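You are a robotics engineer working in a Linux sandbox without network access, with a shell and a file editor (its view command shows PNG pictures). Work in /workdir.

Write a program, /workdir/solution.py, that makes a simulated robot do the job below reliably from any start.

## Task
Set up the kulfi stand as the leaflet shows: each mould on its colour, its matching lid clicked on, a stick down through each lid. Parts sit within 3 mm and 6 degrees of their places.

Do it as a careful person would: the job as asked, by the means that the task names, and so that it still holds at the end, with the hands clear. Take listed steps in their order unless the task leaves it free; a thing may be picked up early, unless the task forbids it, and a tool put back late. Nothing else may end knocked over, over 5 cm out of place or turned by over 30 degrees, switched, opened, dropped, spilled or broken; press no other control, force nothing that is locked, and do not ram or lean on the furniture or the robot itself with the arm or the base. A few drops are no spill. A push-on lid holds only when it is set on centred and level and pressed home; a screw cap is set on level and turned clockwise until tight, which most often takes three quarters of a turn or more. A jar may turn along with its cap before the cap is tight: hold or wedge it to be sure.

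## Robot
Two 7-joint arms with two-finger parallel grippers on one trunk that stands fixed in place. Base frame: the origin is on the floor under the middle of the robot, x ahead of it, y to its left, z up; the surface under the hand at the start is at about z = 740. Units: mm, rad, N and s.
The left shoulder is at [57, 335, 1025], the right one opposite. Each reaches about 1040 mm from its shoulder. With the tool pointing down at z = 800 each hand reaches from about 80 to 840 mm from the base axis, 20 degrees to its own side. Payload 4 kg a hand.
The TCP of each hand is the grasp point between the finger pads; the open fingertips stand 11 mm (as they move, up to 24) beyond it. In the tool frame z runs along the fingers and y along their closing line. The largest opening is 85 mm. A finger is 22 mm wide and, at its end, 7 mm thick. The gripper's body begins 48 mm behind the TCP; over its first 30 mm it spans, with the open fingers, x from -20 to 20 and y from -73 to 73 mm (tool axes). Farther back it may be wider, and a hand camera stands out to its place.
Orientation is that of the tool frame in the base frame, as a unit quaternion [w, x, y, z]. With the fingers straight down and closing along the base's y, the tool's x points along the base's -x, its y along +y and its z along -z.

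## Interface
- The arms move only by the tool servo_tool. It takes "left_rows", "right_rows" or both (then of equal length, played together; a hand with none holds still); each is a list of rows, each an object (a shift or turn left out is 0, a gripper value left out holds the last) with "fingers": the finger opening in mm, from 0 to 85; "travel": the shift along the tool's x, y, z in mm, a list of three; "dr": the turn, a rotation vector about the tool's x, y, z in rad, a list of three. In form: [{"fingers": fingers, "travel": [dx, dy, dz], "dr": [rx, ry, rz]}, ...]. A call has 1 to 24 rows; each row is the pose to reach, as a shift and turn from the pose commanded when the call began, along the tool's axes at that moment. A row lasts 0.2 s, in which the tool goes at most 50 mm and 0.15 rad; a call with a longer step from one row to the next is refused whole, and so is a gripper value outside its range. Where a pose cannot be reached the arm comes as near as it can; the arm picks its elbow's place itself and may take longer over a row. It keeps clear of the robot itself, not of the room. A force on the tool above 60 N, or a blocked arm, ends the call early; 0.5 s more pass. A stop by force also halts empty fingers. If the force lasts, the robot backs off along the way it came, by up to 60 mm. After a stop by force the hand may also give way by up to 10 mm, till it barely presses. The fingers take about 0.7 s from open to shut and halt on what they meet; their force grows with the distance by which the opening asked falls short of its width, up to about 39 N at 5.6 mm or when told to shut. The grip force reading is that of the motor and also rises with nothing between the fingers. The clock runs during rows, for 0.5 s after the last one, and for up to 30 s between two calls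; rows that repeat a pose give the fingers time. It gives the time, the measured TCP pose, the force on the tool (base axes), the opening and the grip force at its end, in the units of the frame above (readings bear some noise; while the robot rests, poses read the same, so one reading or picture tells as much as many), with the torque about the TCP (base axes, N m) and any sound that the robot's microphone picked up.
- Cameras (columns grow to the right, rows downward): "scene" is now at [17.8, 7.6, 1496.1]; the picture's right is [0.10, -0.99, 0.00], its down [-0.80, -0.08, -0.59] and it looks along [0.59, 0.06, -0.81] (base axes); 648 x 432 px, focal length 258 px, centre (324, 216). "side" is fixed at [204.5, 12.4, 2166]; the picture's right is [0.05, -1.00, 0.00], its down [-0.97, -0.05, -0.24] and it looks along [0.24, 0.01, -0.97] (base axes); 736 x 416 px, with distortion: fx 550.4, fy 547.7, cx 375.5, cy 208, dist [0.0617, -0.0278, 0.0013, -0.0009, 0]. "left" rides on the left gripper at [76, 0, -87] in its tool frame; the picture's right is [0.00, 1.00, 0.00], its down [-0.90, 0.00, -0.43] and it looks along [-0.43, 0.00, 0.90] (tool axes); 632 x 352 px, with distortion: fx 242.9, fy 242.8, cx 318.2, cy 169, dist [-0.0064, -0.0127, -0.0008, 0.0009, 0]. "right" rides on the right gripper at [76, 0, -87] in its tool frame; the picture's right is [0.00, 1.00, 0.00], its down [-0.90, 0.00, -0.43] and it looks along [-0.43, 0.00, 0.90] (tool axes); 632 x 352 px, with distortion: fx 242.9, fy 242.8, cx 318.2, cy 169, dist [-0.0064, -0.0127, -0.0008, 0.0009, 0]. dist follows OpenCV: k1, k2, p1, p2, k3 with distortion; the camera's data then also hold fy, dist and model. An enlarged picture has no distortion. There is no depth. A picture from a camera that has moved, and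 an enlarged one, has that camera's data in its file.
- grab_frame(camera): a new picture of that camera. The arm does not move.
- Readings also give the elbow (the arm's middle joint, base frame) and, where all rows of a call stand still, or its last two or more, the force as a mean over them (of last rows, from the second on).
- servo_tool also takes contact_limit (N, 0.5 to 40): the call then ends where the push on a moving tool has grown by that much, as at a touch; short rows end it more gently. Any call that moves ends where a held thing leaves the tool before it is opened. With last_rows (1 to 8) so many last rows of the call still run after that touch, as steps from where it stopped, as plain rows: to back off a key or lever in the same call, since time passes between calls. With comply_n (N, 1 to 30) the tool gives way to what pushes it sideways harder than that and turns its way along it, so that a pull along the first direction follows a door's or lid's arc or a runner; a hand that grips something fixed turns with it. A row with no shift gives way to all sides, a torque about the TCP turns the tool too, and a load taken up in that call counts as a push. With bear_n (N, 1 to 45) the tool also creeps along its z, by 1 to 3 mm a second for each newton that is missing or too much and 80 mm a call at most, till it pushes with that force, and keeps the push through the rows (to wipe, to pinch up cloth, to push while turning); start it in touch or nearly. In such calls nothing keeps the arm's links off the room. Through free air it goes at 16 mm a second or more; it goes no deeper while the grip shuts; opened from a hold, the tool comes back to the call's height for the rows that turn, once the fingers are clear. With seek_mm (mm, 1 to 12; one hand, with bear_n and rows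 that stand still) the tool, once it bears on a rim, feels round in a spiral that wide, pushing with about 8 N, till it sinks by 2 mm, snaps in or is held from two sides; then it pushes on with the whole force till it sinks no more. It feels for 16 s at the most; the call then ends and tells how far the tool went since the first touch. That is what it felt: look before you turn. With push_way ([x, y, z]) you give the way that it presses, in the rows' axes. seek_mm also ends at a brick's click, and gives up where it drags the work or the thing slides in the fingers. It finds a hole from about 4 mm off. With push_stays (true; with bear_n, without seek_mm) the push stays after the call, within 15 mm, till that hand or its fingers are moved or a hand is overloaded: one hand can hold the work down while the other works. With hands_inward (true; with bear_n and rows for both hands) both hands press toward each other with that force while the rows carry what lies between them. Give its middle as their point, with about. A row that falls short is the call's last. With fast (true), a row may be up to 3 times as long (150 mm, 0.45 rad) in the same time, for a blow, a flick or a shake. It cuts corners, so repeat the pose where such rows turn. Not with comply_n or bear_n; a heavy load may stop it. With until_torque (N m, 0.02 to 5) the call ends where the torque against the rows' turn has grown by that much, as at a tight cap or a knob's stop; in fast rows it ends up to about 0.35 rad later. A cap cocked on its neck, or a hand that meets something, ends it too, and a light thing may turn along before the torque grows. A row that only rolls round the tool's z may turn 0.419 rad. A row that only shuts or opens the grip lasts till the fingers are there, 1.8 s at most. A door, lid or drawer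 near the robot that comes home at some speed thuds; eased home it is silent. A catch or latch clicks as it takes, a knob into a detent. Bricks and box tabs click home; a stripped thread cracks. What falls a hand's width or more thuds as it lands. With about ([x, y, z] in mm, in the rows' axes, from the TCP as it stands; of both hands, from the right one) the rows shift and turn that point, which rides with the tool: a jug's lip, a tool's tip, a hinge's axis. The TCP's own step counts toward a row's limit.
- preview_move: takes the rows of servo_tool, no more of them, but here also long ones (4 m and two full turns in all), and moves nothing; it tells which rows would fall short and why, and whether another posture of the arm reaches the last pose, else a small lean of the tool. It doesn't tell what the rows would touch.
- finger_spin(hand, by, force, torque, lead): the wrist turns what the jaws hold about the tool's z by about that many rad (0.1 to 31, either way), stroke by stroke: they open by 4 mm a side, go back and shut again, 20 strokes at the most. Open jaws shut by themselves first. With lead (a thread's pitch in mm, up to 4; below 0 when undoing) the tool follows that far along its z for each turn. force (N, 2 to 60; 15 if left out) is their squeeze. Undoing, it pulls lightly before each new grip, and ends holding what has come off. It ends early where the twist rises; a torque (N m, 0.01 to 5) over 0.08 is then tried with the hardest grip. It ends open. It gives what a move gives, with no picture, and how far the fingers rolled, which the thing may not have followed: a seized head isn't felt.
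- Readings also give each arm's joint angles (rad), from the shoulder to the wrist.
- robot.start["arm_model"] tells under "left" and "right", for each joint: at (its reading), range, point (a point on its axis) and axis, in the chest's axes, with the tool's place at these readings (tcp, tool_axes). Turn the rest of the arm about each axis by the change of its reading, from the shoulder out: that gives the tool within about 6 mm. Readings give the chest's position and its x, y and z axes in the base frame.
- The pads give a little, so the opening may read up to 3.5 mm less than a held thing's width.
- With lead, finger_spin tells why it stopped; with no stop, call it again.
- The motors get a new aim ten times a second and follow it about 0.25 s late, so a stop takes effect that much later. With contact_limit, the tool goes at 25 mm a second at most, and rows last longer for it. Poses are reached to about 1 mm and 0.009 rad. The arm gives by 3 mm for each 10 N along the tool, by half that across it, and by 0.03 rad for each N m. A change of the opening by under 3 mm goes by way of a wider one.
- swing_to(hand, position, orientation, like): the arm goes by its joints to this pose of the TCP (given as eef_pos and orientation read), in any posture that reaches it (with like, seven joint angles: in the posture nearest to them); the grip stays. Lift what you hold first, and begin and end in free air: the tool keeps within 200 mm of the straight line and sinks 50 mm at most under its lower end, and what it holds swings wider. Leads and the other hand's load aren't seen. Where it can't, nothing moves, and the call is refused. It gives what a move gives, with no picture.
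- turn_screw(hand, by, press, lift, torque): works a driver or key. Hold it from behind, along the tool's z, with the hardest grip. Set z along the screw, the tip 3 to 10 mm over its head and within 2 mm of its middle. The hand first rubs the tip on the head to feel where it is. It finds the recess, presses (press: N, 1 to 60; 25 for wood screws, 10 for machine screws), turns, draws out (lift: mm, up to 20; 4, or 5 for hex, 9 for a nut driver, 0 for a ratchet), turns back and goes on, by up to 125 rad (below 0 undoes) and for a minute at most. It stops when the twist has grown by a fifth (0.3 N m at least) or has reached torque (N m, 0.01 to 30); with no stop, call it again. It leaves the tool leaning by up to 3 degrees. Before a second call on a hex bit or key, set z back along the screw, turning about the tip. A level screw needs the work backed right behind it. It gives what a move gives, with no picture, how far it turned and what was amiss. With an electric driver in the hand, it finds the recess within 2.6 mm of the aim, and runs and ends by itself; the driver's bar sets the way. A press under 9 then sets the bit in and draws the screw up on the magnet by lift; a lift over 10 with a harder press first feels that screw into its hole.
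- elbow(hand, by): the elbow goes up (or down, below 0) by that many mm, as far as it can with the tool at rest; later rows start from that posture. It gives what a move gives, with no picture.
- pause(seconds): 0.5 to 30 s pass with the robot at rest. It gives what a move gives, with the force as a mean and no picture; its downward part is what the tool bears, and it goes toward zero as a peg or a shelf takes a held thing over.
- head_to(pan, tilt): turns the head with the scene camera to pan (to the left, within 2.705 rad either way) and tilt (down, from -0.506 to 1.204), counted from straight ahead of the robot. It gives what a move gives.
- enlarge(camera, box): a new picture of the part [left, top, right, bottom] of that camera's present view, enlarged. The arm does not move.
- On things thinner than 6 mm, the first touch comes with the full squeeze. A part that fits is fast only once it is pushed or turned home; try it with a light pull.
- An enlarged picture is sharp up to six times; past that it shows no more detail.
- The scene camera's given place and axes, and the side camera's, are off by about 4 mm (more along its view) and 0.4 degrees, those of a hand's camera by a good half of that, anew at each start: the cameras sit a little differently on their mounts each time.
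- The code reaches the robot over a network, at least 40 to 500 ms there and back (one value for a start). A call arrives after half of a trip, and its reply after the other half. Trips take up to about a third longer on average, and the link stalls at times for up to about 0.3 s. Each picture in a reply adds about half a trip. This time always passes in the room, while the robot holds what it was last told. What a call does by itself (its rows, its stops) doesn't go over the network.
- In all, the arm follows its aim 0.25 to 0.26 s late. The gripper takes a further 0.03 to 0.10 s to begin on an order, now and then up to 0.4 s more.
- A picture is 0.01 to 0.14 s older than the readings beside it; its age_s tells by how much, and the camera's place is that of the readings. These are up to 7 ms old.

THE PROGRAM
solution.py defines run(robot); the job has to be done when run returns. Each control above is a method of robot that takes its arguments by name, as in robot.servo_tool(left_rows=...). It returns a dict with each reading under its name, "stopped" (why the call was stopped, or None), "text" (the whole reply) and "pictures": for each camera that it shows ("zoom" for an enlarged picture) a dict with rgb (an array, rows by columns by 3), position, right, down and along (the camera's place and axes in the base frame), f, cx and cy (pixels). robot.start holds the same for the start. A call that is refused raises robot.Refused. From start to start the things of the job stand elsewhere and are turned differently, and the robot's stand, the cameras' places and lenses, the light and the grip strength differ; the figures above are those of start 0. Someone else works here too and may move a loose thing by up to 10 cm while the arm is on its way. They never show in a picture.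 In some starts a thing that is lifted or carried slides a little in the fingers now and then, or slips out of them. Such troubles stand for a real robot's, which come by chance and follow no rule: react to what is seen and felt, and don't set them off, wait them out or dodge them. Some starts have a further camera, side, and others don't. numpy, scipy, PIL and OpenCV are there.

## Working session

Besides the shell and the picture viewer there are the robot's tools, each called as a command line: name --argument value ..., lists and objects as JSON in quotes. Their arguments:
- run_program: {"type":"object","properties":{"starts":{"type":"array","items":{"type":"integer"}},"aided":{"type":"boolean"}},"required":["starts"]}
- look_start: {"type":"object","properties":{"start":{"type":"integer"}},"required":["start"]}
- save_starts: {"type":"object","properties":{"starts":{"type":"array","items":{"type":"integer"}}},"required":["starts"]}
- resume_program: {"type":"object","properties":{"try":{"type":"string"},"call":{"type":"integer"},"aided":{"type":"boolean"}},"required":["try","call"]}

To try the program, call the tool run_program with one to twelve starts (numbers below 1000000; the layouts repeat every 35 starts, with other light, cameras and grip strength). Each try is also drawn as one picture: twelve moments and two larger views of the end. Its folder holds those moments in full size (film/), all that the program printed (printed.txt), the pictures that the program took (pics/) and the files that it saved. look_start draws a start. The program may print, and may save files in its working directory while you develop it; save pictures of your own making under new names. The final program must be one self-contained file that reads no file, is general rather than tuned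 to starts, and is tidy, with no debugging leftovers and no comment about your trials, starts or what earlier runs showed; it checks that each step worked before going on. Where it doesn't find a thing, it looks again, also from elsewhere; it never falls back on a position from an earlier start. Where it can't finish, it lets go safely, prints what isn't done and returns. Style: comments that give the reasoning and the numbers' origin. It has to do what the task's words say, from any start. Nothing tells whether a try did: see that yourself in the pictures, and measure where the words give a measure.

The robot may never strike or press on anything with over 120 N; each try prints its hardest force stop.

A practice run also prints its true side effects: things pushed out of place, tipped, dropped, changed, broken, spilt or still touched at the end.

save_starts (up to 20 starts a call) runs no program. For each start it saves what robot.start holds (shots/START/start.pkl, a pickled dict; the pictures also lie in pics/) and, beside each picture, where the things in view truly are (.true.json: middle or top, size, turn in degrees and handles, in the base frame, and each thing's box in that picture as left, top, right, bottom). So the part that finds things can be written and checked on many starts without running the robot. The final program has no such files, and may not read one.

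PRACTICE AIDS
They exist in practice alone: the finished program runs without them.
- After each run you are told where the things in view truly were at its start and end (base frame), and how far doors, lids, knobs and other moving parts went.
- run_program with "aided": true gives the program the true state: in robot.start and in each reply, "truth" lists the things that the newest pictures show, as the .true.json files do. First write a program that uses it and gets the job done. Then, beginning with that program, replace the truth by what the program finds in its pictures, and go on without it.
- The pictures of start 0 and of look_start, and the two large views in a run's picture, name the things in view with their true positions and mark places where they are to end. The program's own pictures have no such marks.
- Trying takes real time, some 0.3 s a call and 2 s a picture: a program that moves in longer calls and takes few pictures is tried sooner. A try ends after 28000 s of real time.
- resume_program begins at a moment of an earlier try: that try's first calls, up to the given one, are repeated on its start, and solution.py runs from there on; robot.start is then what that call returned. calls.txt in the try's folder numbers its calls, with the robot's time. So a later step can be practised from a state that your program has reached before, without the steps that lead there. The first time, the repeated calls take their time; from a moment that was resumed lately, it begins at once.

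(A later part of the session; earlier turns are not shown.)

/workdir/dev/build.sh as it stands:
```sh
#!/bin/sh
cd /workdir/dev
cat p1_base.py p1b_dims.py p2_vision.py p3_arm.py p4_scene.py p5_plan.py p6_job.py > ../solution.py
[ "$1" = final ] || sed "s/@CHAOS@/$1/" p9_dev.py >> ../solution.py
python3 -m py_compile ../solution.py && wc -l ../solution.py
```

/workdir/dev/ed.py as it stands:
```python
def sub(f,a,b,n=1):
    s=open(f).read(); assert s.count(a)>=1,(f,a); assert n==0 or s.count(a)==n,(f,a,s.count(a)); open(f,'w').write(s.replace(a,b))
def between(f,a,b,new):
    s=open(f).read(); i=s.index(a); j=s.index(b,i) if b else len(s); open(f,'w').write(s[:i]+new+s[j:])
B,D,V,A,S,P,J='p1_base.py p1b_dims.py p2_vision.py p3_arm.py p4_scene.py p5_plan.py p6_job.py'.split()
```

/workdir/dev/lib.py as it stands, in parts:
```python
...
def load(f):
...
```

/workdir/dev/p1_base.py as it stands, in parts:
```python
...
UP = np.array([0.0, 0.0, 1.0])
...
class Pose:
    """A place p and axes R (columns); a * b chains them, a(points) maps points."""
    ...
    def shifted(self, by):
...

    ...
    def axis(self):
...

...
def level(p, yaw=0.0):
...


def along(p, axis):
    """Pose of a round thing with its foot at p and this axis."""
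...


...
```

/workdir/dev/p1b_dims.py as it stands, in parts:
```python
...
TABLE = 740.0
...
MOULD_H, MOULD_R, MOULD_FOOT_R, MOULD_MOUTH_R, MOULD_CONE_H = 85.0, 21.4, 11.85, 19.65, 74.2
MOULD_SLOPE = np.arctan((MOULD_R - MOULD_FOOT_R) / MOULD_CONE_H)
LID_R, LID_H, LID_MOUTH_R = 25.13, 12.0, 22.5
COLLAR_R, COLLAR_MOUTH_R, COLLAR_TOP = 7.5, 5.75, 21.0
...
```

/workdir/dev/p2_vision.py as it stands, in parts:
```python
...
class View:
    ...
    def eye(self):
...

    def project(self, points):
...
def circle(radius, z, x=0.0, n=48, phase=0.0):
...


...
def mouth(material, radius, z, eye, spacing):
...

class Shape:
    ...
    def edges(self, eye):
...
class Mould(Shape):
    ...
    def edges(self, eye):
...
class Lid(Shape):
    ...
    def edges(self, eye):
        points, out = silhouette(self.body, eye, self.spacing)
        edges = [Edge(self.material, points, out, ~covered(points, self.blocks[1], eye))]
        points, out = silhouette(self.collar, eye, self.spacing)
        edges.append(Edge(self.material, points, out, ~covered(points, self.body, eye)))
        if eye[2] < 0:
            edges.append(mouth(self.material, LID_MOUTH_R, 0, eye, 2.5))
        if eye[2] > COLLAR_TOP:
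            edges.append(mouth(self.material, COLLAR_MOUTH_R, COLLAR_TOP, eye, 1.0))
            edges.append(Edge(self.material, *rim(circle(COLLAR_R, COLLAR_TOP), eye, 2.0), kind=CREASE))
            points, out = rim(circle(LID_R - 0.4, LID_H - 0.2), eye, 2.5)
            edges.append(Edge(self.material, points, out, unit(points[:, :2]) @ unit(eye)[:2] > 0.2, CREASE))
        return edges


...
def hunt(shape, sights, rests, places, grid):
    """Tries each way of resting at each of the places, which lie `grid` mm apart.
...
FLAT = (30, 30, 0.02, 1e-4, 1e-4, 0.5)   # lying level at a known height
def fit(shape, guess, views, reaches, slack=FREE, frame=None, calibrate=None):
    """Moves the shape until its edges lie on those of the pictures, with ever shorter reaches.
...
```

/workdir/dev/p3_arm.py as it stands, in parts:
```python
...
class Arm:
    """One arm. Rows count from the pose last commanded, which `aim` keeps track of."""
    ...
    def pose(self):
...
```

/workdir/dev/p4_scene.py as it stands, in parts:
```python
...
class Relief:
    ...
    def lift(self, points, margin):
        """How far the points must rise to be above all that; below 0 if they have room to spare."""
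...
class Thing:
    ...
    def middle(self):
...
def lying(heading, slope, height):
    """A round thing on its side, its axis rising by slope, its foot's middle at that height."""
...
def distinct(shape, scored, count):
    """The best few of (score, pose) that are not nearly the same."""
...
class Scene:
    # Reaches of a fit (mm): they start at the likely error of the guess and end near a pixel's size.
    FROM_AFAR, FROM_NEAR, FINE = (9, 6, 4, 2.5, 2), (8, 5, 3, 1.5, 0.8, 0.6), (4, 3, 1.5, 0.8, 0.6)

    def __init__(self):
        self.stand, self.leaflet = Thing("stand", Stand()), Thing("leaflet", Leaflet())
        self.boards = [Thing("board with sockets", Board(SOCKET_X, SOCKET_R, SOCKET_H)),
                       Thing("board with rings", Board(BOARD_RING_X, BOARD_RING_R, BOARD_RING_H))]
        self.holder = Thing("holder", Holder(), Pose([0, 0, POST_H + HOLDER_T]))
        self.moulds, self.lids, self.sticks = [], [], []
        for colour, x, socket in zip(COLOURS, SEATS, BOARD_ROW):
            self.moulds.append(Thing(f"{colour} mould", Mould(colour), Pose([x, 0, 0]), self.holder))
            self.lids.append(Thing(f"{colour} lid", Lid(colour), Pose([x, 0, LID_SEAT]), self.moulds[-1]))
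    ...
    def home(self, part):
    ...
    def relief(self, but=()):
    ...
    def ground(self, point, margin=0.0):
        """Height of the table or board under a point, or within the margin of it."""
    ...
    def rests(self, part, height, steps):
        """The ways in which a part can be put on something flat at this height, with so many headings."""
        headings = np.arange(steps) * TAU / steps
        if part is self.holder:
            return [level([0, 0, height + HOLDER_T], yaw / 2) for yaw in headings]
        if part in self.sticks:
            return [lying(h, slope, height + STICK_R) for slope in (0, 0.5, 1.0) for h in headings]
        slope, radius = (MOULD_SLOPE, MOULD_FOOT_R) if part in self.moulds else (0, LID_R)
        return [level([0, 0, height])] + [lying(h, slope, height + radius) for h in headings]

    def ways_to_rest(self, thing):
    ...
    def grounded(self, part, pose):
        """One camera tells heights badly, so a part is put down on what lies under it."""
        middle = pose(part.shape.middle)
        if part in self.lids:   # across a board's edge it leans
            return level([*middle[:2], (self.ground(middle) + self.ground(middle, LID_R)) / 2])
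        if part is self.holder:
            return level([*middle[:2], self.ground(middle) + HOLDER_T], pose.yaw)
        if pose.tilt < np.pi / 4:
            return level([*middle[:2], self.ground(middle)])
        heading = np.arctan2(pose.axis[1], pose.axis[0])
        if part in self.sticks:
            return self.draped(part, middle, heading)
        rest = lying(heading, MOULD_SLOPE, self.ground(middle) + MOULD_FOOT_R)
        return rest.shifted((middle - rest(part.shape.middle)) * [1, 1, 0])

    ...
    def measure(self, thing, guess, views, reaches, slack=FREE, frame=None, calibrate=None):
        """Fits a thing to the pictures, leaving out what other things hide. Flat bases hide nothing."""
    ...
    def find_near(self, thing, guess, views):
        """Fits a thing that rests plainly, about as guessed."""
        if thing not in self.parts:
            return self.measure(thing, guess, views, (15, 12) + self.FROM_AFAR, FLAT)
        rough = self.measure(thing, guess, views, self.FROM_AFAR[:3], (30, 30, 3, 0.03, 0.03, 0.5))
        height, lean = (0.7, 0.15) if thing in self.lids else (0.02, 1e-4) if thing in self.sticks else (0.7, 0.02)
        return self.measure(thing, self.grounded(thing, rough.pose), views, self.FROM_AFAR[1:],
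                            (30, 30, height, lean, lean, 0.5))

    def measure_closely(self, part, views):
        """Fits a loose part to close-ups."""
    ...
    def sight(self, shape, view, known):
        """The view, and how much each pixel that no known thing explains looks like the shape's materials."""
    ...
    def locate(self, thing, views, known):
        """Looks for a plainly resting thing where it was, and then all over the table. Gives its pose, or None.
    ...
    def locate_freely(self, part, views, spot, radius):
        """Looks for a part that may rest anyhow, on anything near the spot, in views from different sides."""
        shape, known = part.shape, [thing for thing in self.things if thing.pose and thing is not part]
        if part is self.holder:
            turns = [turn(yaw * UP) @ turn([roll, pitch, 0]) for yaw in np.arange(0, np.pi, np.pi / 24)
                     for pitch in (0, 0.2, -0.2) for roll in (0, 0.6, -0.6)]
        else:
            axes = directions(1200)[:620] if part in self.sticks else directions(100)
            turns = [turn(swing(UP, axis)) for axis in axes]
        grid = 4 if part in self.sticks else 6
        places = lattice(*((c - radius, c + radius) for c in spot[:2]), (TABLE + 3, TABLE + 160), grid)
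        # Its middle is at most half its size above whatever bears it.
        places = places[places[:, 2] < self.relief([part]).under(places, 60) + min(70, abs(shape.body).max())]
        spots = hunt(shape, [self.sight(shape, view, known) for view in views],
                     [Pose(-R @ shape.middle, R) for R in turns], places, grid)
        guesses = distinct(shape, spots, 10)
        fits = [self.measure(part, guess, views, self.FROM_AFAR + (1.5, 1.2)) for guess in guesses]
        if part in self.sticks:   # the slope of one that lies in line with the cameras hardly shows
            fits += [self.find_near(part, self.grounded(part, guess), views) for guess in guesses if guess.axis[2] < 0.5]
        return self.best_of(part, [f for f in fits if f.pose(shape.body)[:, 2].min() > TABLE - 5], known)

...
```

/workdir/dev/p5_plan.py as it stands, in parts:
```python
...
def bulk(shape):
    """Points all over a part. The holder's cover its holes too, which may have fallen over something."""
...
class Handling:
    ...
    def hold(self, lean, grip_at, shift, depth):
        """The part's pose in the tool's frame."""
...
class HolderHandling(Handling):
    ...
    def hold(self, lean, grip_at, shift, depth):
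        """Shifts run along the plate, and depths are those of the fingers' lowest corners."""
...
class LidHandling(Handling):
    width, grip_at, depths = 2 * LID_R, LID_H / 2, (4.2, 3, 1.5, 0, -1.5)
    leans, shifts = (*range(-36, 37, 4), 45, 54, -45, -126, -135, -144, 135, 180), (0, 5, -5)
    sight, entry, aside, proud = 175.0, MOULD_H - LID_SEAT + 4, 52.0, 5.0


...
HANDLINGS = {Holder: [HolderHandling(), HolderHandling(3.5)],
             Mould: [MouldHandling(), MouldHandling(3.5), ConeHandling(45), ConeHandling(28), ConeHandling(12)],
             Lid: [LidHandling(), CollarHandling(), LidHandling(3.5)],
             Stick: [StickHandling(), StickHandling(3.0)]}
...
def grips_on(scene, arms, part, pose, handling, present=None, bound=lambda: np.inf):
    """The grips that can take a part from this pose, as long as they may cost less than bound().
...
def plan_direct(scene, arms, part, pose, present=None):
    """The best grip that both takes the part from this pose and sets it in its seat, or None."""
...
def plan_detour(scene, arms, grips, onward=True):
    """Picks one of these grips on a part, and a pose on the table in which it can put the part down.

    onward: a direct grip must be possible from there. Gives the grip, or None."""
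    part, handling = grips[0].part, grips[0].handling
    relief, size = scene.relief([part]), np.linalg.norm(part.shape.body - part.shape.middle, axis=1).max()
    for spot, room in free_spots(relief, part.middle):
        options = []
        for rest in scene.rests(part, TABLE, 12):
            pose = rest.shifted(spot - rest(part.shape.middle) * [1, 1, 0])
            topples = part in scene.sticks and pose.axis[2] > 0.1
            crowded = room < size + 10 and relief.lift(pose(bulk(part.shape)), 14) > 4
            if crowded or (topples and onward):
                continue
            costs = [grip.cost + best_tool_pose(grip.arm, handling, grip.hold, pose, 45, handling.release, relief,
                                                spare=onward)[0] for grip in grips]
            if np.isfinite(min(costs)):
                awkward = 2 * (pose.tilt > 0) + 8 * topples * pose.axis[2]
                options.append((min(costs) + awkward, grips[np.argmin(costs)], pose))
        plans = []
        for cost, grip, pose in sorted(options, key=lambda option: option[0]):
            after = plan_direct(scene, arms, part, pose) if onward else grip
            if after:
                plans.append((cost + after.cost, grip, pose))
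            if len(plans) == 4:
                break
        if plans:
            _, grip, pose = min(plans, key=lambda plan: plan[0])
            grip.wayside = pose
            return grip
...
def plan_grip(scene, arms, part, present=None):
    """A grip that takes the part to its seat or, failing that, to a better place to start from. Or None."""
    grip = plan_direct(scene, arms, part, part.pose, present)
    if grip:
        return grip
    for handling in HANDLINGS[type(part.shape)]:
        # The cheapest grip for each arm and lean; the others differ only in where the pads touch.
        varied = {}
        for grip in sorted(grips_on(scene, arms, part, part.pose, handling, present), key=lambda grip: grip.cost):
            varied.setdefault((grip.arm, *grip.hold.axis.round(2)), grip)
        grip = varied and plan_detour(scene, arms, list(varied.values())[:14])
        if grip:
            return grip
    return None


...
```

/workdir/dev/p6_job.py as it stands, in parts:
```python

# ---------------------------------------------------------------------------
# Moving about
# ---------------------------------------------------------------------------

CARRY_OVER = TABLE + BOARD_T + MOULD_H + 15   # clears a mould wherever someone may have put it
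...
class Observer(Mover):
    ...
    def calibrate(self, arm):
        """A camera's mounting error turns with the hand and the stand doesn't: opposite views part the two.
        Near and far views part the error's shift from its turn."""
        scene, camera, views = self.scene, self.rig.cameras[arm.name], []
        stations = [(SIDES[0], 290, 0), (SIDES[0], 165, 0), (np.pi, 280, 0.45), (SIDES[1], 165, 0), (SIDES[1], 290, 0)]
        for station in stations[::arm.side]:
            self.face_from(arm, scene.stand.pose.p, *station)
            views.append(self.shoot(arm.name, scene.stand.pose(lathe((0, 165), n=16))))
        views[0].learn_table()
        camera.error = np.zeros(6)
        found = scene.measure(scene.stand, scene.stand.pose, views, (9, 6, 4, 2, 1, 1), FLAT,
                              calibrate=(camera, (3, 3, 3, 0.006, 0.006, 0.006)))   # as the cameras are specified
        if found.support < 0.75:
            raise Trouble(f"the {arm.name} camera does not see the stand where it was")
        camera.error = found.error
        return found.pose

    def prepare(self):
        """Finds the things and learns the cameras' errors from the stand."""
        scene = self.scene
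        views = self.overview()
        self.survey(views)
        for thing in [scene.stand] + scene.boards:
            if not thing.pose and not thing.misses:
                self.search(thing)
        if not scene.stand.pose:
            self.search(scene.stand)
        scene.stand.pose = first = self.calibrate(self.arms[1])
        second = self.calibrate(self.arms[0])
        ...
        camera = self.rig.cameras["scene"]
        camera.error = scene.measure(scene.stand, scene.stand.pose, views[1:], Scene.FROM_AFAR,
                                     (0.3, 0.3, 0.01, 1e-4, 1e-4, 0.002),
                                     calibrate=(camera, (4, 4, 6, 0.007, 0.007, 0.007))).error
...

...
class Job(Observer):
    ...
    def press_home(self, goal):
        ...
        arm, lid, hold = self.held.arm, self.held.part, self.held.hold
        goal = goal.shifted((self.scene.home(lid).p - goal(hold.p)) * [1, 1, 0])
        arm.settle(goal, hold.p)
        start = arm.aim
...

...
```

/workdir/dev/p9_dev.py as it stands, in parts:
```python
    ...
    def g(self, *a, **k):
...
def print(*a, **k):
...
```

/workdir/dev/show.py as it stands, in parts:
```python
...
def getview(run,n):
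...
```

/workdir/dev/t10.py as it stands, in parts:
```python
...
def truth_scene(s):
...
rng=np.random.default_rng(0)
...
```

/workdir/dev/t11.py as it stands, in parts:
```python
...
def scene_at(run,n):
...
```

```bash
cd /workdir/dev && sed -n '/CHAOS drop orange lid/,/FETCHED blue lid/p' ../runs/019_start17/log.txt | cut -c1-150 | head -120 | grep -v "^.*fit .* \(pink\|blue\|green\)" | head -90
```

```text
[284 t537] CHAOS drop orange lid [615.9 109.7 884.8]
[286 t540]   grip 0 -> 0.0 F [ 0.1 -0.1 -0.7]
[286 t540] PRINT The right arm was stopped: chaos: the held thing left the tool.
[293 t549] SURVEY 290 missing [] [('stand', 625, 0, 751, 0), ('leaflet', 825, 5, 740, 0), ('board wit', 674, 279, 750, 0), ('board wit', 663, -271, 75
[300 t572]     fit 297 orange lid [541.5  30.2 760.3] d [-1.6  3.5  5.3] tilt 21.3 sup 0.55 fill 0.99 n 311
[300 t572]     fit 297 orange lid [540.3  28.4 760. ] d [-2.7  1.7 -1. ] tilt 157.9 sup 0.67 fill 1.00 n 292
[300 t572]     fit 297 orange lid [541.3  30.6 759.8] d [-1.7  3.8 -1.2] tilt 159.6 sup 0.66 fill 1.00 n 292
[300 t572]     fit 297 orange lid [541.5  30.4 759.7] d [-1.6  3.7 -1.3] tilt 158.9 sup 0.67 fill 1.00 n 280
[300 t572]     fit 297 orange lid [541.4  30.6 760. ] d [-1.7  3.9  5. ] tilt 159.4 sup 0.65 fill 1.00 n 292
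[300 t572]     fit 297 orange lid [541.8  30.7 753.7] d [-1.2  4.  -1.3] tilt 171.6 sup 0.68 fill 1.00 n 292
[300 t572]     fit 297 orange lid [542.7  31.  751.8] d [-0.4 -1.7 -3.2] tilt 159.8 sup 0.65 fill 1.00 n 292
[300 t572]     fit 297 orange lid [542.6  31.  751.8] d [ -0.4  -1.7 -15.2] tilt 159.6 sup 0.67 fill 1.00 n 292
[300 t572]     fit 297 orange lid [541.4  30.4 760.2] d [-1.7  3.7 -0.8] tilt 21.7 sup 0.54 fill 0.98 n 324
[300 t572]     fit 297 orange lid [542.7  31.3 752.4] d [-0.3 -1.4 -8.6] tilt 21.6 sup 0.58 fill 1.00 n 323
[300 t572] FOUND orange lid [541.8  30.7 753.7] tilt 172  ERR [ 0.9  0.3 -0.8] tilt 180
[307 t594]     fit 307 orange lid [540.8  30.9 754.9] d [-1.   0.2  1.2] tilt 177.1 sup 0.74 fill 1.00 n 146
[307 t594]     fit 307 orange lid [540.8  30.9 755.7] d [0.  0.  0.8] tilt 2.4 sup 0.67 fill 1.00 n 163
[307 t594]     fit 307 orange lid [540.8  30.8 755.8] d [-0.  -0.1  0.9] tilt 3.3 sup 0.57 fill 1.00 n 164
[307 t594]     fit 307 orange lid [541.   30.9 756.9] d [0.2 0.  2. ] tilt 5.8 sup 0.63 fill 1.00 n 170
[307 t594]     fit 307 orange lid [540.9  30.9 756. ] d [0.1 0.  1.1] tilt 0.7 sup 0.54 fill 1.00 n 168
[307 t594]     fit 307 orange lid [540.8  30.9 755.8] d [-0.   0.   0.9] tilt 2.3 sup 0.67 fill 1.00 n 163
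[307 t594]     fit 307 orange lid [540.3  31.  755.8] d [-0.5  0.1  0.9] tilt 9.5 sup 0.61 fill 1.00 n 149
[307 t594]     fit 307 orange lid [540.4  31.  755.7] d [-0.4  0.1  0.8] tilt 10.2 sup 0.59 fill 1.00 n 137
[307 t594]     fit 307 orange lid [540.8  30.9 754.9] d [ 0.  0. -0.] tilt 177.1 sup 0.75 fill 1.00 n 146
[307 t594]     fit 307 orange lid [540.8  30.7 755. ] d [ 0.  -0.2  0.1] tilt 176.2 sup 0.74 fill 1.00 n 146
[307 t594]     fit 307 orange lid [540.8  30.8 755.1] d [-0.  -0.1  0.2] tilt 176.5 sup 0.79 fill 1.00 n 146
[307 t594]     fit 307 orange lid [540.8  30.9 754.9] d [-0.  0.  0.] tilt 177.1 sup 0.74 fill 1.00 n 146
[307 t594]     fit 307 orange lid [540.8  30.9 754.9] d [-0.  0.  0.] tilt 177.1 sup 0.75 fill 1.00 n 146
[307 t594]     fit 307 orange lid [541.2  30.5 753.2] d [ 0.4 -0.4 -1.7] tilt 161.6 sup 0.63 fill 1.00 n 134
[307 t594]     fit 307 orange lid [541.3  31.3 753.3] d [ 0.5  0.4 -1.6] tilt 161.8 sup 0.65 fill 1.00 n 134
[307 t594]     fit 307 orange lid [540.8  30.9 755.7] d [0.  0.  0.8] tilt 2.5 sup 0.69 fill 1.00 n 162
[307 t594]   seen orange lid [540.8  30.8 755.1] tilt 177  ERR [-0.   0.   0.6] tilt 180
[311 t605]     fit 311 orange lid [541.1  31.2 755. ] d [ 0.3  0.4 -0.1] tilt 176.8 sup 0.58 fill 1.00 n 134
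[311 t605]   last look [ 0.3  0.4 -0. ]
[314 t610]   settle err [-0.9  0.2 -0.3] [-0.   0.2  0.2]
[315 t612]   sink to 767.1 at 766.4 touched False F [ 0.5  0.  -0.6]
[316 t614]   grip 0 -> 51.5 F [-0.7 -0.8  0.4]
[317 t616] FETCHED orange lid right lean 135 cost 5.9 [ 1.5  0.  17.8] wayside [447.   35.2 765.1] tilt 90
[324 t633]   sink to 772.8 at 779.5 touched True F [ 0.3 -1.  -0.2]
[325 t635]   grip 60.26 -> 60.6 F [ 0.5 -0.1 -0.1]
[338 t666]     fit 334 orange lid [465.   -2.6 751. ] d [ 2.3 -0.2 -4. ] tilt 0.1 sup 0.65 fill 1.00 n 340
[338 t666]     fit 334 orange lid [465.2  -2.3 749.3] d [ 2.6  0.2 -5.7] tilt 153.4 sup 0.58 fill 0.99 n 292
[338 t666]     fit 334 orange lid [465.   -2.1 752.8] d [ 2.3  0.3 -2.2] tilt 168.1 sup 0.66 fill 1.00 n 292
[338 t666]     fit 334 orange lid [465.8  -2.4 752.6] d [ 3.1  0.1 -8.4] tilt 173.8 sup 0.71 fill 1.00 n 292
[338 t666]     fit 334 orange lid [465.9  -2.1 749.1] d [-2.7  0.4 -5.9] tilt 168.8 sup 0.57 fill 0.98 n 292
[338 t666]     fit 334 orange lid [465.1  -2.7 749.6] d [  2.5  -0.2 -11.4] tilt 17.9 sup 0.57 fill 1.00 n 340
[338 t666]     fit 334 orange lid [466.   -1.7 749.8] d [  3.3   0.8 -11.2] tilt 164.5 sup 0.60 fill 0.99 n 292
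[338 t666]     fit 334 orange lid [466.5  -2.3 752.3] d [ 3.9  0.2 -8.7] tilt 158.7 sup 0.61 fill 1.00 n 292
[338 t666]     fit 334 orange lid [464.3  -3.  756.3] d [ 1.7  5.4 -4.7] tilt 161.5 sup 0.62 fill 1.00 n 292
[338 t666]     fit 334 orange lid [463.5  -2.8 755.9] d [ 0.9 -0.3 -5.1] tilt 37.7 sup 0.59 fill 1.00 n 347
[338 t666] FOUND orange lid [465.   -2.6 751. ] tilt 0  ERR [-0.  -0.6  5.5] tilt 180
[343 t675]     fit 343 orange lid [465.8  -2.6 755.2] d [0.9 0.1 4.2] tilt 1.8 sup 0.72 fill 1.00 n 170
[343 t675]     fit 343 orange lid [465.8  -2.6 755.3] d [0. 0. 0.] tilt 1.8 sup 0.74 fill 1.00 n 170
[343 t675]     fit 343 orange lid [465.7  -2.2 752.6] d [-0.1  0.4 -2.6] tilt 18.2 sup 0.54 fill 1.00 n 149
[343 t675]     fit 343 orange lid [465.7  -2.8 753.7] d [-0.1 -0.2 -1.5] tilt 17.6 sup 0.56 fill 1.00 n 149
[343 t675]     fit 343 orange lid [465.8  -2.6 755.2] d [-0.   0.  -0.1] tilt 2.0 sup 0.74 fill 1.00 n 170
[343 t675]     fit 343 orange lid [465.8  -2.6 755.6] d [-0.   0.   0.4] tilt 0.5 sup 0.62 fill 1.00 n 170
[343 t675]     fit 343 orange lid [465.8  -2.5 755.5] d [-0.   0.   0.3] tilt 0.3 sup 0.62 fill 1.00 n 170
[343 t675]     fit 343 orange lid [465.7  -2.6 755.4] d [-0.1 -0.   0.2] tilt 1.4 sup 0.66 fill 1.00 n 170
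[343 t675]     fit 343 orange lid [465.8  -2.6 754.8] d [-0.   0.  -0.4] tilt 179.6 sup 0.76 fill 1.00 n 146
[343 t675]     fit 343 orange lid [465.7  -2.1 752.1] d [-0.2  0.5 -3.1] tilt 162.5 sup 0.66 fill 1.00 n 146
[343 t675]     fit 343 orange lid [465.3  -2.3 751.5] d [-0.5  0.3 -3.7] tilt 162.3 sup 0.64 fill 1.00 n 146
[343 t675]     fit 343 orange lid [465.9  -2.5 754.4] d [ 0.   0.1 -0.8] tilt 177.2 sup 0.82 fill 1.00 n 146
[343 t675]   seen orange lid [465.9  -2.5 754.4] tilt 177  ERR [ 0.6 -0.5 -0.1] tilt 180
[350 t693]     fit 350 orange lid [465.8  -2.2 754.9] d [-0.   0.2  0.5] tilt 177.7 sup 0.63 fill 0.98 n 134
[350 t693]   last look [-0.   0.2  0. ]
[353 t698]   settle err [-0.1 -0.4  0.2] [ 0.3 -0.3 -0.1]
[354 t700]   sink to 767.1 at 768.2 touched False F [0.1 0.2 0.9]
[355 t702]   grip 0 -> 50.1 F [-0.4  0.4  0.1]
[357 t705] FETCHED orange lid left lean 135 cost 5.9 [-0.4  0.  18.2] wayside [450.    6.  765.1] tilt 90
[363 t720]   sink to 771.7 at 778.3 touched True F [-1.  -0.7  0. ]
[364 t722]   grip 60.26 -> 60.1 F [-0.8  0.9  0.7]
[374 t745]     fit 370 orange lid [457.8 -41.  749.9] d [ 0.7 -1.7 -5.1] tilt 10.4 sup 0.60 fill 1.00 n 340
[374 t745]     fit 370 orange lid [456.6 -40.9 752.2] d [-0.5 -1.7 -8.8] tilt 163.2 sup 0.66 fill 1.00 n 292
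[374 t745]     fit 370 orange lid [457.5 -41.1 749.3] d [ 0.4 -1.8 -5.7] tilt 174.1 sup 0.65 fill 0.99 n 292
[374 t745]     fit 370 orange lid [456.2 -41.1 752.2] d [-0.9 -1.8 -8.8] tilt 177.0 sup 0.70 fill 1.00 n 292
[374 t745]     fit 370 orange lid [456.3 -41.1 752.9] d [-0.7 -1.8 -8.1] tilt 173.1 sup 0.75 fill 1.00 n 292
[374 t745]     fit 370 orange lid [457.5 -40.9 748.6] d [ 0.4 -1.6 -6.4] tilt 164.5 sup 0.62 fill 0.99 n 292
[374 t745]     fit 370 orange lid [458.9 -40.3 751.6] d [ 1.8 -1.1 -3.4] tilt 159.4 sup 0.61 fill 0.99 n 292
[374 t745]     fit 370 orange lid [456.9 -40.6 750.4] d [ -0.2  -1.3 -10.6] tilt 28.4 sup 0.59 fill 1.00 n 343
[374 t745]     fit 370 orange lid [458.4 -41.5 751.4] d [ 1.3 -2.2 -9.6] tilt 159.5 sup 0.60 fill 1.00 n 292
[374 t745]     fit 370 orange lid [455.  -42.7 753.9] d [-2.1  2.6 -7.1] tilt 17.4 sup 0.56 fill 1.00 n 338
[374 t745] FOUND orange lid [456.3 -41.1 752.9] tilt 173  ERR [-1.1  0.2 -1.6] tilt 180
[383 t773]     fit 383 orange lid [458.2 -41.4 754.5] d [ 1.9 -0.3  1.6] tilt 171.1 sup 0.63 fill 1.00 n 146
[383 t773]     fit 383 orange lid [457.4 -40.5 755.8] d [-0.8  0.9  1.3] tilt 1.3 sup 0.63 fill 1.00 n 153
[383 t773]     fit 383 orange lid [458.2 -41.6 754.2] d [-0.1 -0.3 -0.2] tilt 8.4 sup 0.52 fill 1.00 n 168
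[383 t773]     fit 383 orange lid [458.4 -41.3 755.7] d [0.1 0.1 1.3] tilt 10.8 sup 0.56 fill 1.00 n 170
[383 t773]     fit 383 orange lid [458.4 -40.8 754.1] d [ 0.2  0.5 -0.3] tilt 7.0 sup 0.54 fill 1.00 n 166
[383 t773]     fit 383 orange lid [457.9 -41.1 754.8] d [-0.3  0.2  0.3] tilt 18.2 sup 0.47 fill 1.00 n 161
[383 t773]     fit 383 orange lid [457.9 -40.9 756.2] d [-0.3  0.5  1.8] tilt 28.5 sup 0.46 fill 1.00 n 160
```

```bash
cd /workdir/dev && python3 show.py 019_start17:297,300,307,343,383,370 2>&1 | tail -3; grep -n "fit .*lid" ../runs/019_start17/log.txt | awk '{print $4}' | uniq | tr '\n' ' '; python3 -c "
import pickle
print([(f['n'],f['name']) for f in pickle.load(open('../runs/019_start17/fits.pkl','rb')) if 286<f['n']<400])"
```

```text
76 137 164 198 203 224 234 238 248 268 274 277 297 307 311 334 343 350 370 383 390 406 415 424 441 449 457 480 493 502 506 520 530 534 553 560 564 585 598 608 611 629 636 639 660 664 677 697 703 708 730 738 741 759 767 776 795 802 808 822 832 840 858 870 877 898 910 918 932 950 [(290, 'scene'), (291, 'scene'), (292, 'scene'), (293, 'scene'), (297, 'left'), (300, 'left'), (306, 'right'), (307, 'right'), (311, 'right'), (334, 'left'), (338, 'left'), (342, 'left'), (343, 'left'), (350, 'left'), (370, 'left'), (374, 'left'), (382, 'right'), (383, 'right'), (390, 'right')]
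```

View /tmp/a.png

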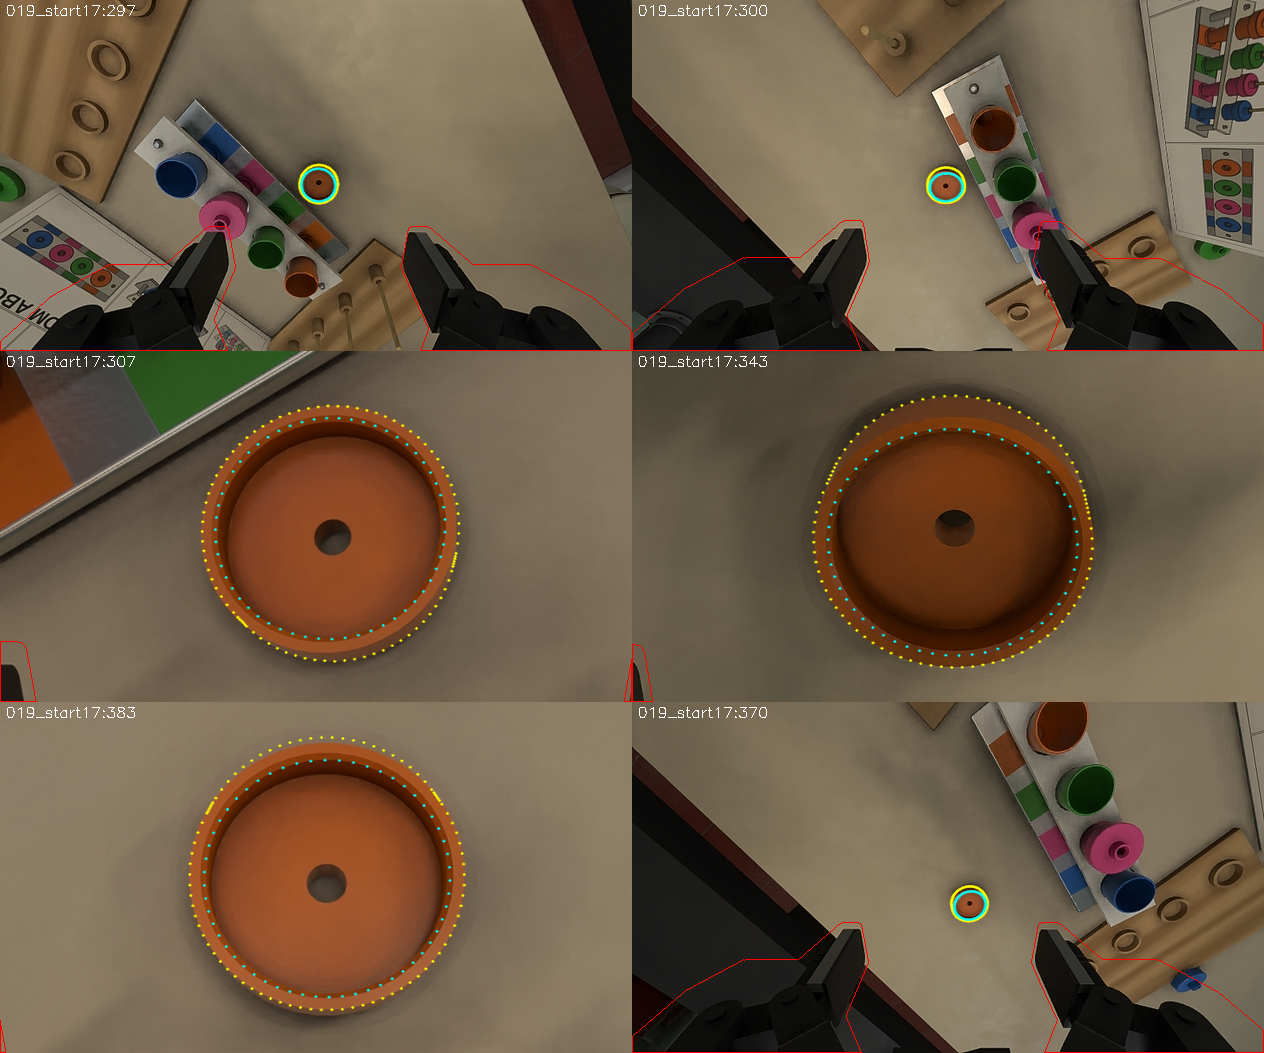

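```bash
cd /workdir/dev && cat > t13.py <<'E'
from show import *
from scipy.optimize import least_squares
for n in (307,343,383):
    v=getview('019_start17',n); f=max(v.fits,key=lambda f:f[5]); m=Pose(f[3],f[4])(Lid.middle)
    sh=Lid('orange'); g=Pose([m[0],m[1],761],np.diag([1,-1,-1.]))
    r=fit(sh,g,[v],(4,3,2,2),(5,5,.02,1e-4,1e-4,.1)); P=r.pose; print(n,P.p,r.support)
    gray=v.rgb.mean(-1)
    def edge(rad,z,dx=0,dy=0):
        def val(q):
            uv=v.project(P(circle(q,z,n=90)+[dx,dy,0])); return ndimage.map_coordinates(gray,[uv[:,1]-.5,uv[:,0]-.5],order=1)
        return np.abs(val(rad+.25)-val(rad-.25)).mean()
    for name,R,Z in (('mouth',np.arange(20.5,23.5,.1),[0]),('floor',np.arange(20.5,23.5,.1),np.arange(6,12,.25)),('hole',np.arange(2.5,6,.1),np.arange(5,14,.25))):
        b=max((edge(a,z),a,z) for a in R for z in Z); print('  ',name,np.round(b,2))
E
python3 t13.py
```

```text
307 [540.98  30.9  761.  ] 0.9555555555555556
   mouth [26.63 23.1   0.  ]
   floor [16.51 21.7   8.  ]
   hole [48.05  3.8   9.  ]
343 [465.87  -2.65 761.  ] 1.0
   mouth [13.63 23.    0.  ]
   floor [ 6.84 20.8   6.75]
   hole [29.15  3.8   9.  ]
383 [457.52 -40.59 761.  ] 0.8111111111111111
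   mouth [31.22 23.1   0.  ]
   floor [20.76 22.2   9.5 ]
   hole [43.27  3.9   9.5 ]
```

```bash
cd /workdir/dev && mkdir -p old019 && cp p*.py old019/ && cat > e.py <<'E'
from ed import *
sub(D,"LID_R, LID_H, LID_MOUTH_R = 25.13, 12.0, 22.5","LID_R, LID_H, LID_MOUTH_R, LID_DEPTH, LID_HOLE_R = 25.13, 12.0, 23.1, 9.0, 3.8")
sub(V,"""            edges.append(mouth(self.material, LID_MOUTH_R, 0, eye, 2.5))
""","""            edges.append(mouth(self.material, LID_MOUTH_R, 0, eye, 2.5))
        if eye[2] < -0.6 * np.linalg.norm(eye):
            edges.append(mouth(self.material, LID_HOLE_R, LID_DEPTH, eye, 1.0))
""")
sub(S,"""        slope, radius = (MOULD_SLOPE, MOULD_FOOT_R) if part in self.moulds else (0, LID_R)
        return [level([0, 0, height])] + [lying(h, slope, height + radius) for h in headings]
""","""        if part in self.moulds:
            return [level([0, 0, height])] + [lying(h, MOULD_SLOPE, height + MOULD_FOOT_R) for h in headings]
        # A lid is top-heavy: on its edge it falls over backward, unless it leans forward by 0.35 rad or more.
        return [level([0, 0, height])] + [lying(h, slope, height + LID_R * np.cos(slope) + gap)
                                          for slope, gap in ((0.65, 0), (0.55, 0), (0.55, 10)) for h in headings]
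""")
sub(S,"""        if part in self.lids:   # across a board's edge it leans
""","""        if part in self.lids and pose.tilt > np.pi / 2:
            return along([*middle[:2], self.ground(middle) + COLLAR_TOP], -UP)
        if part in self.lids:   # across a board's edge it leans
""")
sub(P,"leans, shifts = (*range(-36, 37, 4), 45, 54, -45, -126, -135, -144, 135, 180), (0, 5, -5)",
      "leans, shifts = (*range(-36, 37, 4), 45, 54, 66, -45, 112, 118, 126, 135, -135, 180), (0, 5, -5)")
sub(P,"""            topples = part in scene.sticks and pose.axis[2] > 0.1
            crowded = room < size + 10 and relief.lift(pose(bulk(part.shape)), 14) > 4
            if crowded or (topples and onward):
                continue
""","""            topples = part in scene.sticks and pose.axis[2] > 0.1
            crowded = room < size + 10 and relief.lift(pose(bulk(part.shape)), 14) > 4
            if crowded or (topples and onward):
                continue
""")
sub(P,"""                awkward = 2 * (pose.tilt > 0) + 8 * topples * pose.axis[2]
""","""                gap = pose(part.shape.body)[:, 2].min() - TABLE
                awkward = 2 * (pose.tilt > 0) + 8 * topples * pose.axis[2] + 0.3 * gap
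""")
sub(P,"after = plan_direct(scene, arms, part, pose) if onward else grip","after = plan_direct(scene, arms, part, scene.grounded(part, pose)) if onward else grip")
# the mould is drawn only part of the way
sub(J,"""        goal = goal.shifted((self.scene.home(lid).p - goal(hold.p)) * [1, 1, 0])
""","""        # About a third of the offset that the pictures show is their own error.
        goal = goal.shifted((self.scene.home(lid).p - goal(hold.p)) * [0.6, 0.6, 0])
""")
sub(J,"""        camera.error = np.zeros(6)
        found = scene.measure(scene.stand, scene.stand.pose, views, (9, 6, 4, 2, 1, 1), FLAT,
""","""        camera.error = np.zeros(6)
        guess = scene.locate(scene.stand, views[:1], []) or scene.stand.pose
        found = scene.measure(scene.stand, guess, views, (9, 6, 4, 2, 1, 1), FLAT,
""")
sub(J,"""views[1:], Scene.FROM_AFAR,
                                     (0.3""","""views[1:], Scene.UNCALIBRATED,
                                     (0.3""")
sub(S,"""    FROM_AFAR, FROM_NEAR, FINE = (9, 6, 4, 2.5, 2), (8, 5, 3, 1.5, 0.8, 0.6), (4, 3, 1.5, 0.8, 0.6)
""","""    FROM_AFAR, FROM_NEAR, FINE = (9, 6, 4, 2.5, 2), (8, 5, 3, 1.5, 0.8, 0.6), (4, 3, 1.5, 0.8, 0.6)
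    UNCALIBRATED = (24, 18, 12) + FROM_AFAR   # three times the scene camera's 4 mm and 0.4 degrees at a metre
""")
sub(S,"views, (15, 12) + self.FROM_AFAR, FLAT)","views, self.UNCALIBRATED, FLAT)")
E
python3 e.py && cat > t14.py <<'E'
from show import *
from t11 import scene_at, arms
for run,ns in (('019_start17',(307,343,383,424,449,493,502,530,560,598,629,738,767,802,832,870,910)),):
  for n in ns:
    try: v=getview(run,n)
    except Exception as e: continue
    S=scene_at(run,n); name=v.fits[0][0]; part=[t for t in S.things if t.name==name][0]
    r=S.measure_closely(part,[v]); print(n,name,part.middle,round(np.degrees(part.pose.tilt)),'->',r.pose(Lid.middle),'%.1f sup %.2f'%(np.degrees(r.pose.tilt),r.support))
    part.pose=r.pose; g=plan_grip(S,arms,part)
    print('    ',g and (g.arm.name,round(g.cost,1),round(np.degrees(np.arctan2(-g.hold.axis[0],-g.hold.axis[2]))),g.wayside and (g.wayside.p,round(np.degrees(g.wayside.tilt)))))
E
time python3 t14.py
```

```text
307 orange lid [541.83  30.69 753.65] 172 -> [540.92  30.92 755.08] 179.9 sup 1.00
     ('right', np.float64(7.5), 112, (array([450.  ,  24.88, 771.42]), 58))
343 orange lid [464.97  -2.64 751.  ] 0 -> [465.78  -2.56 754.73] 179.8 sup 0.96
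     None
383 orange lid [456.34 -41.08 752.89] 173 -> [457.39 -40.49 755.2 ] 179.8 sup 0.87
     None
424 orange lid [461.55 -52.56 755.44] 150 -> [460.62 -51.64 754.85] 179.8 sup 0.99
     None
449 orange lid [464.11 -82.93 750.36] 13 -> [464.47 -82.56 754.55] 179.7 sup 0.99
     None
493 orange lid [ 452.04 -126.72  748.93] 2 -> [ 451.74 -126.4   754.91] 179.9 sup 0.95
     None
502 orange lid [ 451.72 -126.43  754.84] 180 -> [ 451.71 -126.83  755.31] 180.0 sup 1.00
     None
530 orange lid [ 474.82 -123.57  749.71] 14 -> [ 476.47 -125.13  754.66] 179.7 sup 0.99
     ('left', np.float64(9.1), 112, (array([390.  ,  35.12, 771.42]), 58))
560 orange lid [ 447.9  -125.61  757.32] 161 -> [ 448.26 -125.09  756.01] 173.3 sup 0.91
     ('right', np.float64(4.9), 112, (array([450.  , -95.12, 771.42]), 58))
598 orange lid [ 470.26 -119.63  748.79] 10 -> [ 469.81 -119.88  754.79] 179.9 sup 0.96
     ('left', np.float64(9.9), 112, (array([390.  ,  35.12, 771.42]), 58))
629 orange lid [451.93 -90.29 765.12] 90 -> [447.74 -94.25 766.05] 18.9 sup 0.16
     ('left', np.float64(0.4), -4, None)
738 green lid [783.31 162.36 753.1 ] 175 -> [783.53 162.68 754.88] 179.9 sup 0.98
     None
767 green lid [444.03  16.86 752.51] 174 -> [444.33  16.23 754.86] 179.8 sup 0.99
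     None
802 green lid [448.17  40.31 751.43] 173 -> [448.91  39.76 754.98] 179.7 sup 1.00
     ('right', np.float64(9.1), 112, (array([392.56, 175.57, 771.42]), 58))
832 green lid [448.96  41.54 752.36] 174 -> [449.4   40.65 754.74] 179.8 sup 0.99
     None
870 green lid [449.13  32.15 750.97] 19 -> [449.95  32.96 754.62] 180.0 sup 0.99
     None
910 green lid [449.26  58.72 764.6 ] 92 -> [450.06  59.99 765.13] 88.8 sup 0.92
     ('right', np.float64(2.6), 28, None)
real	1m22.815s
user	1m22.205s
sys	0m0.386s
```

```bash
cd /workdir/dev && cat > e.py <<'E'
from ed import *
sub(S,"for slope, gap in ((0.65, 0), (0.55, 0), (0.55, 10)) for h in headings]","for slope, gap in ((0.6, 0), (0.5, 8), (0.5, 16)) for h in headings]")
E
python3 e.py; cat > t15.py <<'E'
from t10 import *
arms=[Arm(FakeRig,n) for n in('left','right')]
for s in range(0,20,2):
    S=truth_scene(s)
    for p in [S.holder]+S.moulds: p.done=True; p.pose=S.home(p)
    lid=S.lids[0]; o=[]; t0=time.time()
    for k in range(5):
        while True:
            xy=rng.uniform((380,-400),(800,400)); pose=S.grounded(lid,along([*xy,770],-UP))
            if S.relief([lid]).lift(pose(bulk(lid.shape)),2)<1: break
        lid.pose=pose; g=plan_grip(S,arms,lid)
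        o.append('%s %s'%(xy.round(),g and '%s%d %.1f t%d g%d'%(g.arm.name[0],round(np.degrees(np.arctan2(-g.hold.axis[0],-g.hold.axis[2]))),g.cost,np.degrees(g.wayside.tilt),g.wayside(Lid.body)[:,2].min()-740)))
    print(s,'%.0fs'%(time.time()-t0),' | '.join(o))
E
python3 t15.py
```

```text
0 13s [ 397. -387.] l112 8.0 t61 g8 | [722. 330.] l112 4.9 t61 g8 | [635. 184.] r112 6.2 t61 g8 | [608. 348.] l112 4.9 t61 g8 | [ 723. -398.] r112 4.9 t61 g8
2 15s [ 740. -373.] r112 5.5 t61 g8 | [ 686. -259.] r112 4.9 t61 g8 | [ 392. -301.] r112 5.0 t61 g8 | [662. 118.] r112 5.8 t61 g16 | [638. -93.] r112 9.3 t61 g16
4 15s [653. 151.] None | [ 543. -292.] r112 7.6 t61 g8 | [683.  20.] r112 9.3 t61 g8 | [754. 347.] l112 6.3 t61 g8 | [ 754. -218.] r112 6.2 t61 g8
6 20s [481. 301.] l112 12.4 t61 g8 | [ 405. -131.] r112 6.4 t61 g8 | [443. -40.] None | [ 714. -215.] r112 5.1 t61 g8 | [402. -76.] r112 7.2 t61 g8
8 17s [ 624. -161.] r112 7.1 t61 g8 | [ 662. -240.] r112 4.9 t61 g8 | [798. 359.] l112 12.3 t61 g8 | [710. -68.] None | [688. 169.] r112 9.3 t61 g16
10 34s [ 771. -308.] r112 4.9 t61 g8 | [ 787. -388.] r112 4.9 t61 g8 | [ 782. -281.] r112 4.9 t61 g8 | [478. 242.] l112 10.2 t61 g8 | [ 771. -368.] r112 4.9 t61 g8
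12 19s [392. 175.] None | [387. 206.] None | [595. 343.] l112 4.9 t61 g8 | [408. 273.] l112 4.9 t61 g8 | [ 408. -125.] r112 5.0 t61 g8
14 16s [561. 373.] l112 4.9 t61 g8 | [ 475. -300.] r112 12.8 t61 g8 | [613. 248.] l112 5.7 t61 g8 | [ 615. -169.] r112 9.4 t61 g8 | [553. 254.] l112 4.9 t61 g8
16 17s [ 736. -284.] r112 4.9 t61 g8 | [551. 328.] None | [398. 258.] r118 4.9 t61 g16 | [ 384. -108.] l118 6.6 t61 g16 | [413. 122.] r118 4.9 t61 g16
18 13s [ 743. -352.] l112 6.2 t61 g8 | [540. -56.] r112 5.6 t61 g16 | [585. 381.] l112 4.9 t61 g8 | [ 706. -153.] l112 7.9 t61 g8 | [525. 396.] l112 4.9 t61 g8
```

```bash
cd /workdir/dev && cat > e.py <<'E'
from ed import *
sub(S,"""        return [level([0, 0, height])] + [lying(h, slope, height + LID_R * np.cos(slope) + gap)
                                          for slope, gap in ((0.6, 0), (0.5, 8), (0.5, 16)) for h in headings]
""","""        leaning = [lying(h, slope, height + LID_R * np.cos(slope) + gap)
                   for slope, gap in ((0.6, 0), (0.5, 8), (0.5, 16)) for h in headings]
        return [level([0, 0, height]), along([0, 0, height + COLLAR_TOP], -UP)] + leaning
""")
sub(P,"""                gap = pose(part.shape.body)[:, 2].min() - TABLE
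                awkward = 2 * (pose.tilt > 0) + 8 * topples * pose.axis[2] + 0.3 * gap
""","""                gap = pose(bulk(part.shape))[:, 2].min() - TABLE
                awkward = 2 * (pose.tilt > 0) + 8 * (pose.tilt > 3) + 8 * topples * pose.axis[2] + 0.3 * gap
""")
between(P,"""    for handling in HANDLINGS[type(part.shape)]:
        # The cheapest""","""

# ---------------------------------------------------------------------------
# Dragging""","""    choices = []
    for handling in HANDLINGS[type(part.shape)]:
        # The cheapest grip for each arm and lean; the others differ only in where the pads touch.
        varied = {}
        for grip in sorted(grips_on(scene, arms, part, part.pose, handling, present), key=lambda grip: grip.cost):
            varied.setdefault((grip.arm, *grip.hold.axis.round(2)), grip)
        choices.append(list(varied.values())[:14])
        grip = choices[-1] and plan_detour(scene, arms, choices[-1])
        if grip:
            return grip
    # It takes two goes: the first only brings the part into the open.
    return next(filter(None, (plan_detour(scene, arms, grips, onward=False) for grips in choices if grips)), None)
""")
sub(S,"""        spots = hunt(shape, [self.sight(shape, view, known) for view in views],
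                     [Pose(-R @ shape.middle, R) for R in turns], places, grid)
        guesses = distinct(shape, spots, 10)
""","""        # It may have fallen onto the stand, or even into its seat.
        others = [thing for thing in known if thing is not self.stand or part is not self.holder]
        spots = hunt(shape, [self.sight(shape, view, others) for view in views],
                     [Pose(-R @ shape.middle, R) for R in turns], places, grid)
        guesses = distinct(shape, spots, 10) + [self.home(part)]
""")
E
python3 e.py; python3 t15.py; cat > t16.py <<'E'
from show import *
from t11 import scene_at, arms
run='019_start14'
N=[f['n'] for f in pickle.load(open(f'../runs/{run}/fits.pkl','rb')) if f['name']!='scene' and f['n']>67]
print(N)
S=scene_at(run,N[1]); V=[getview(run,n) for n in N[:2]]
p=S.locate_freely(S.holder,V,np.array([503,8,780.]),190); print(p and (p.p,p.tilt))
S.holder.seat=Pose([0,500,50])
p=S.locate_freely(S.holder,V,np.array([503,8,780.]),190); print(p and (p.p,p.tilt))
E
python3 t16.py
```

```text
0 15s [ 397. -387.] l112 8.0 t61 g8 | [722. 330.] l112 4.9 t61 g8 | [635. 184.] r112 6.2 t61 g8 | [608. 348.] l112 4.9 t61 g8 | [ 723. -398.] r112 4.9 t61 g8
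2 25s [ 740. -373.] r112 5.5 t61 g8 | [ 686. -259.] r112 4.9 t61 g8 | [ 392. -301.] r112 5.0 t61 g8 | [662. 118.] r112 5.8 t61 g16 | [638. -93.] r112 9.3 t61 g16
4 28s [653. 151.] l180 7.9 t180 g9 | [ 543. -292.] r112 7.6 t61 g8 | [683.  20.] r112 9.3 t61 g8 | [754. 347.] l112 6.3 t61 g8 | [ 754. -218.] r112 6.2 t61 g8
6 35s [481. 301.] l112 12.4 t61 g8 | [ 405. -131.] r112 6.4 t61 g8 | [443. -40.] r180 7.2 t180 g9 | [ 714. -215.] r112 5.1 t61 g8 | [402. -76.] r112 7.2 t61 g8
8 33s [ 624. -161.] r112 7.1 t61 g8 | [ 662. -240.] r112 4.9 t61 g8 | [798. 359.] l112 12.3 t61 g8 | [710. -68.] r135 6.2 t180 g9 | [688. 169.] r112 9.3 t61 g16
10 37s [ 771. -308.] r112 4.9 t61 g8 | [ 787. -388.] r112 4.9 t61 g8 | [ 782. -281.] r112 4.9 t61 g8 | [478. 242.] l112 10.2 t61 g8 | [ 771. -368.] r112 4.9 t61 g8
12 45s [392. 175.] r180 7.2 t180 g9 | [387. 206.] r135 6.3 t180 g9 | [595. 343.] l112 4.9 t61 g8 | [408. 273.] l112 4.9 t61 g8 | [ 408. -125.] r112 5.0 t61 g8
14 25s [561. 373.] l112 4.9 t61 g8 | [ 475. -300.] r112 12.8 t61 g8 | [613. 248.] l112 5.7 t61 g8 | [ 615. -169.] r112 9.4 t61 g8 | [553. 254.] l112 4.9 t61 g8
16 20s [ 736. -284.] r112 4.9 t61 g8 | [551. 328.] l180 11.9 t180 g9 | [398. 258.] r118 4.9 t61 g16 | [ 384. -108.] l118 6.6 t61 g16 | [413. 122.] r118 4.9 t61 g16
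18 13s [ 743. -352.] l112 6.2 t61 g8 | [540. -56.] r112 5.6 t61 g16 | [585. 381.] l112 4.9 t61 g8 | [ 706. -153.] l112 7.9 t61 g8 | [525. 396.] l112 4.9 t61 g8
[70, 73, 78, 82, 85, 89, 91, 94, 97, 101, 104, 107, 110, 114, 116, 119, 122, 126, 136, 139, 144, 148, 150, 153, 156, 160, 163, 166, 170, 173, 176, 180, 183, 187, 190, 194]
(array([491.34,  -9.09, 800.39]), 0.0020320480849402686)
(array([491.34,  -9.09, 800.39]), 0.0020320480849402686)
```

```bash
cd /workdir/dev && ./build.sh "lid:0.55,holder:0.8,mould:0.15,stick:0.2"
```

```text
2404 ../solution.py
```

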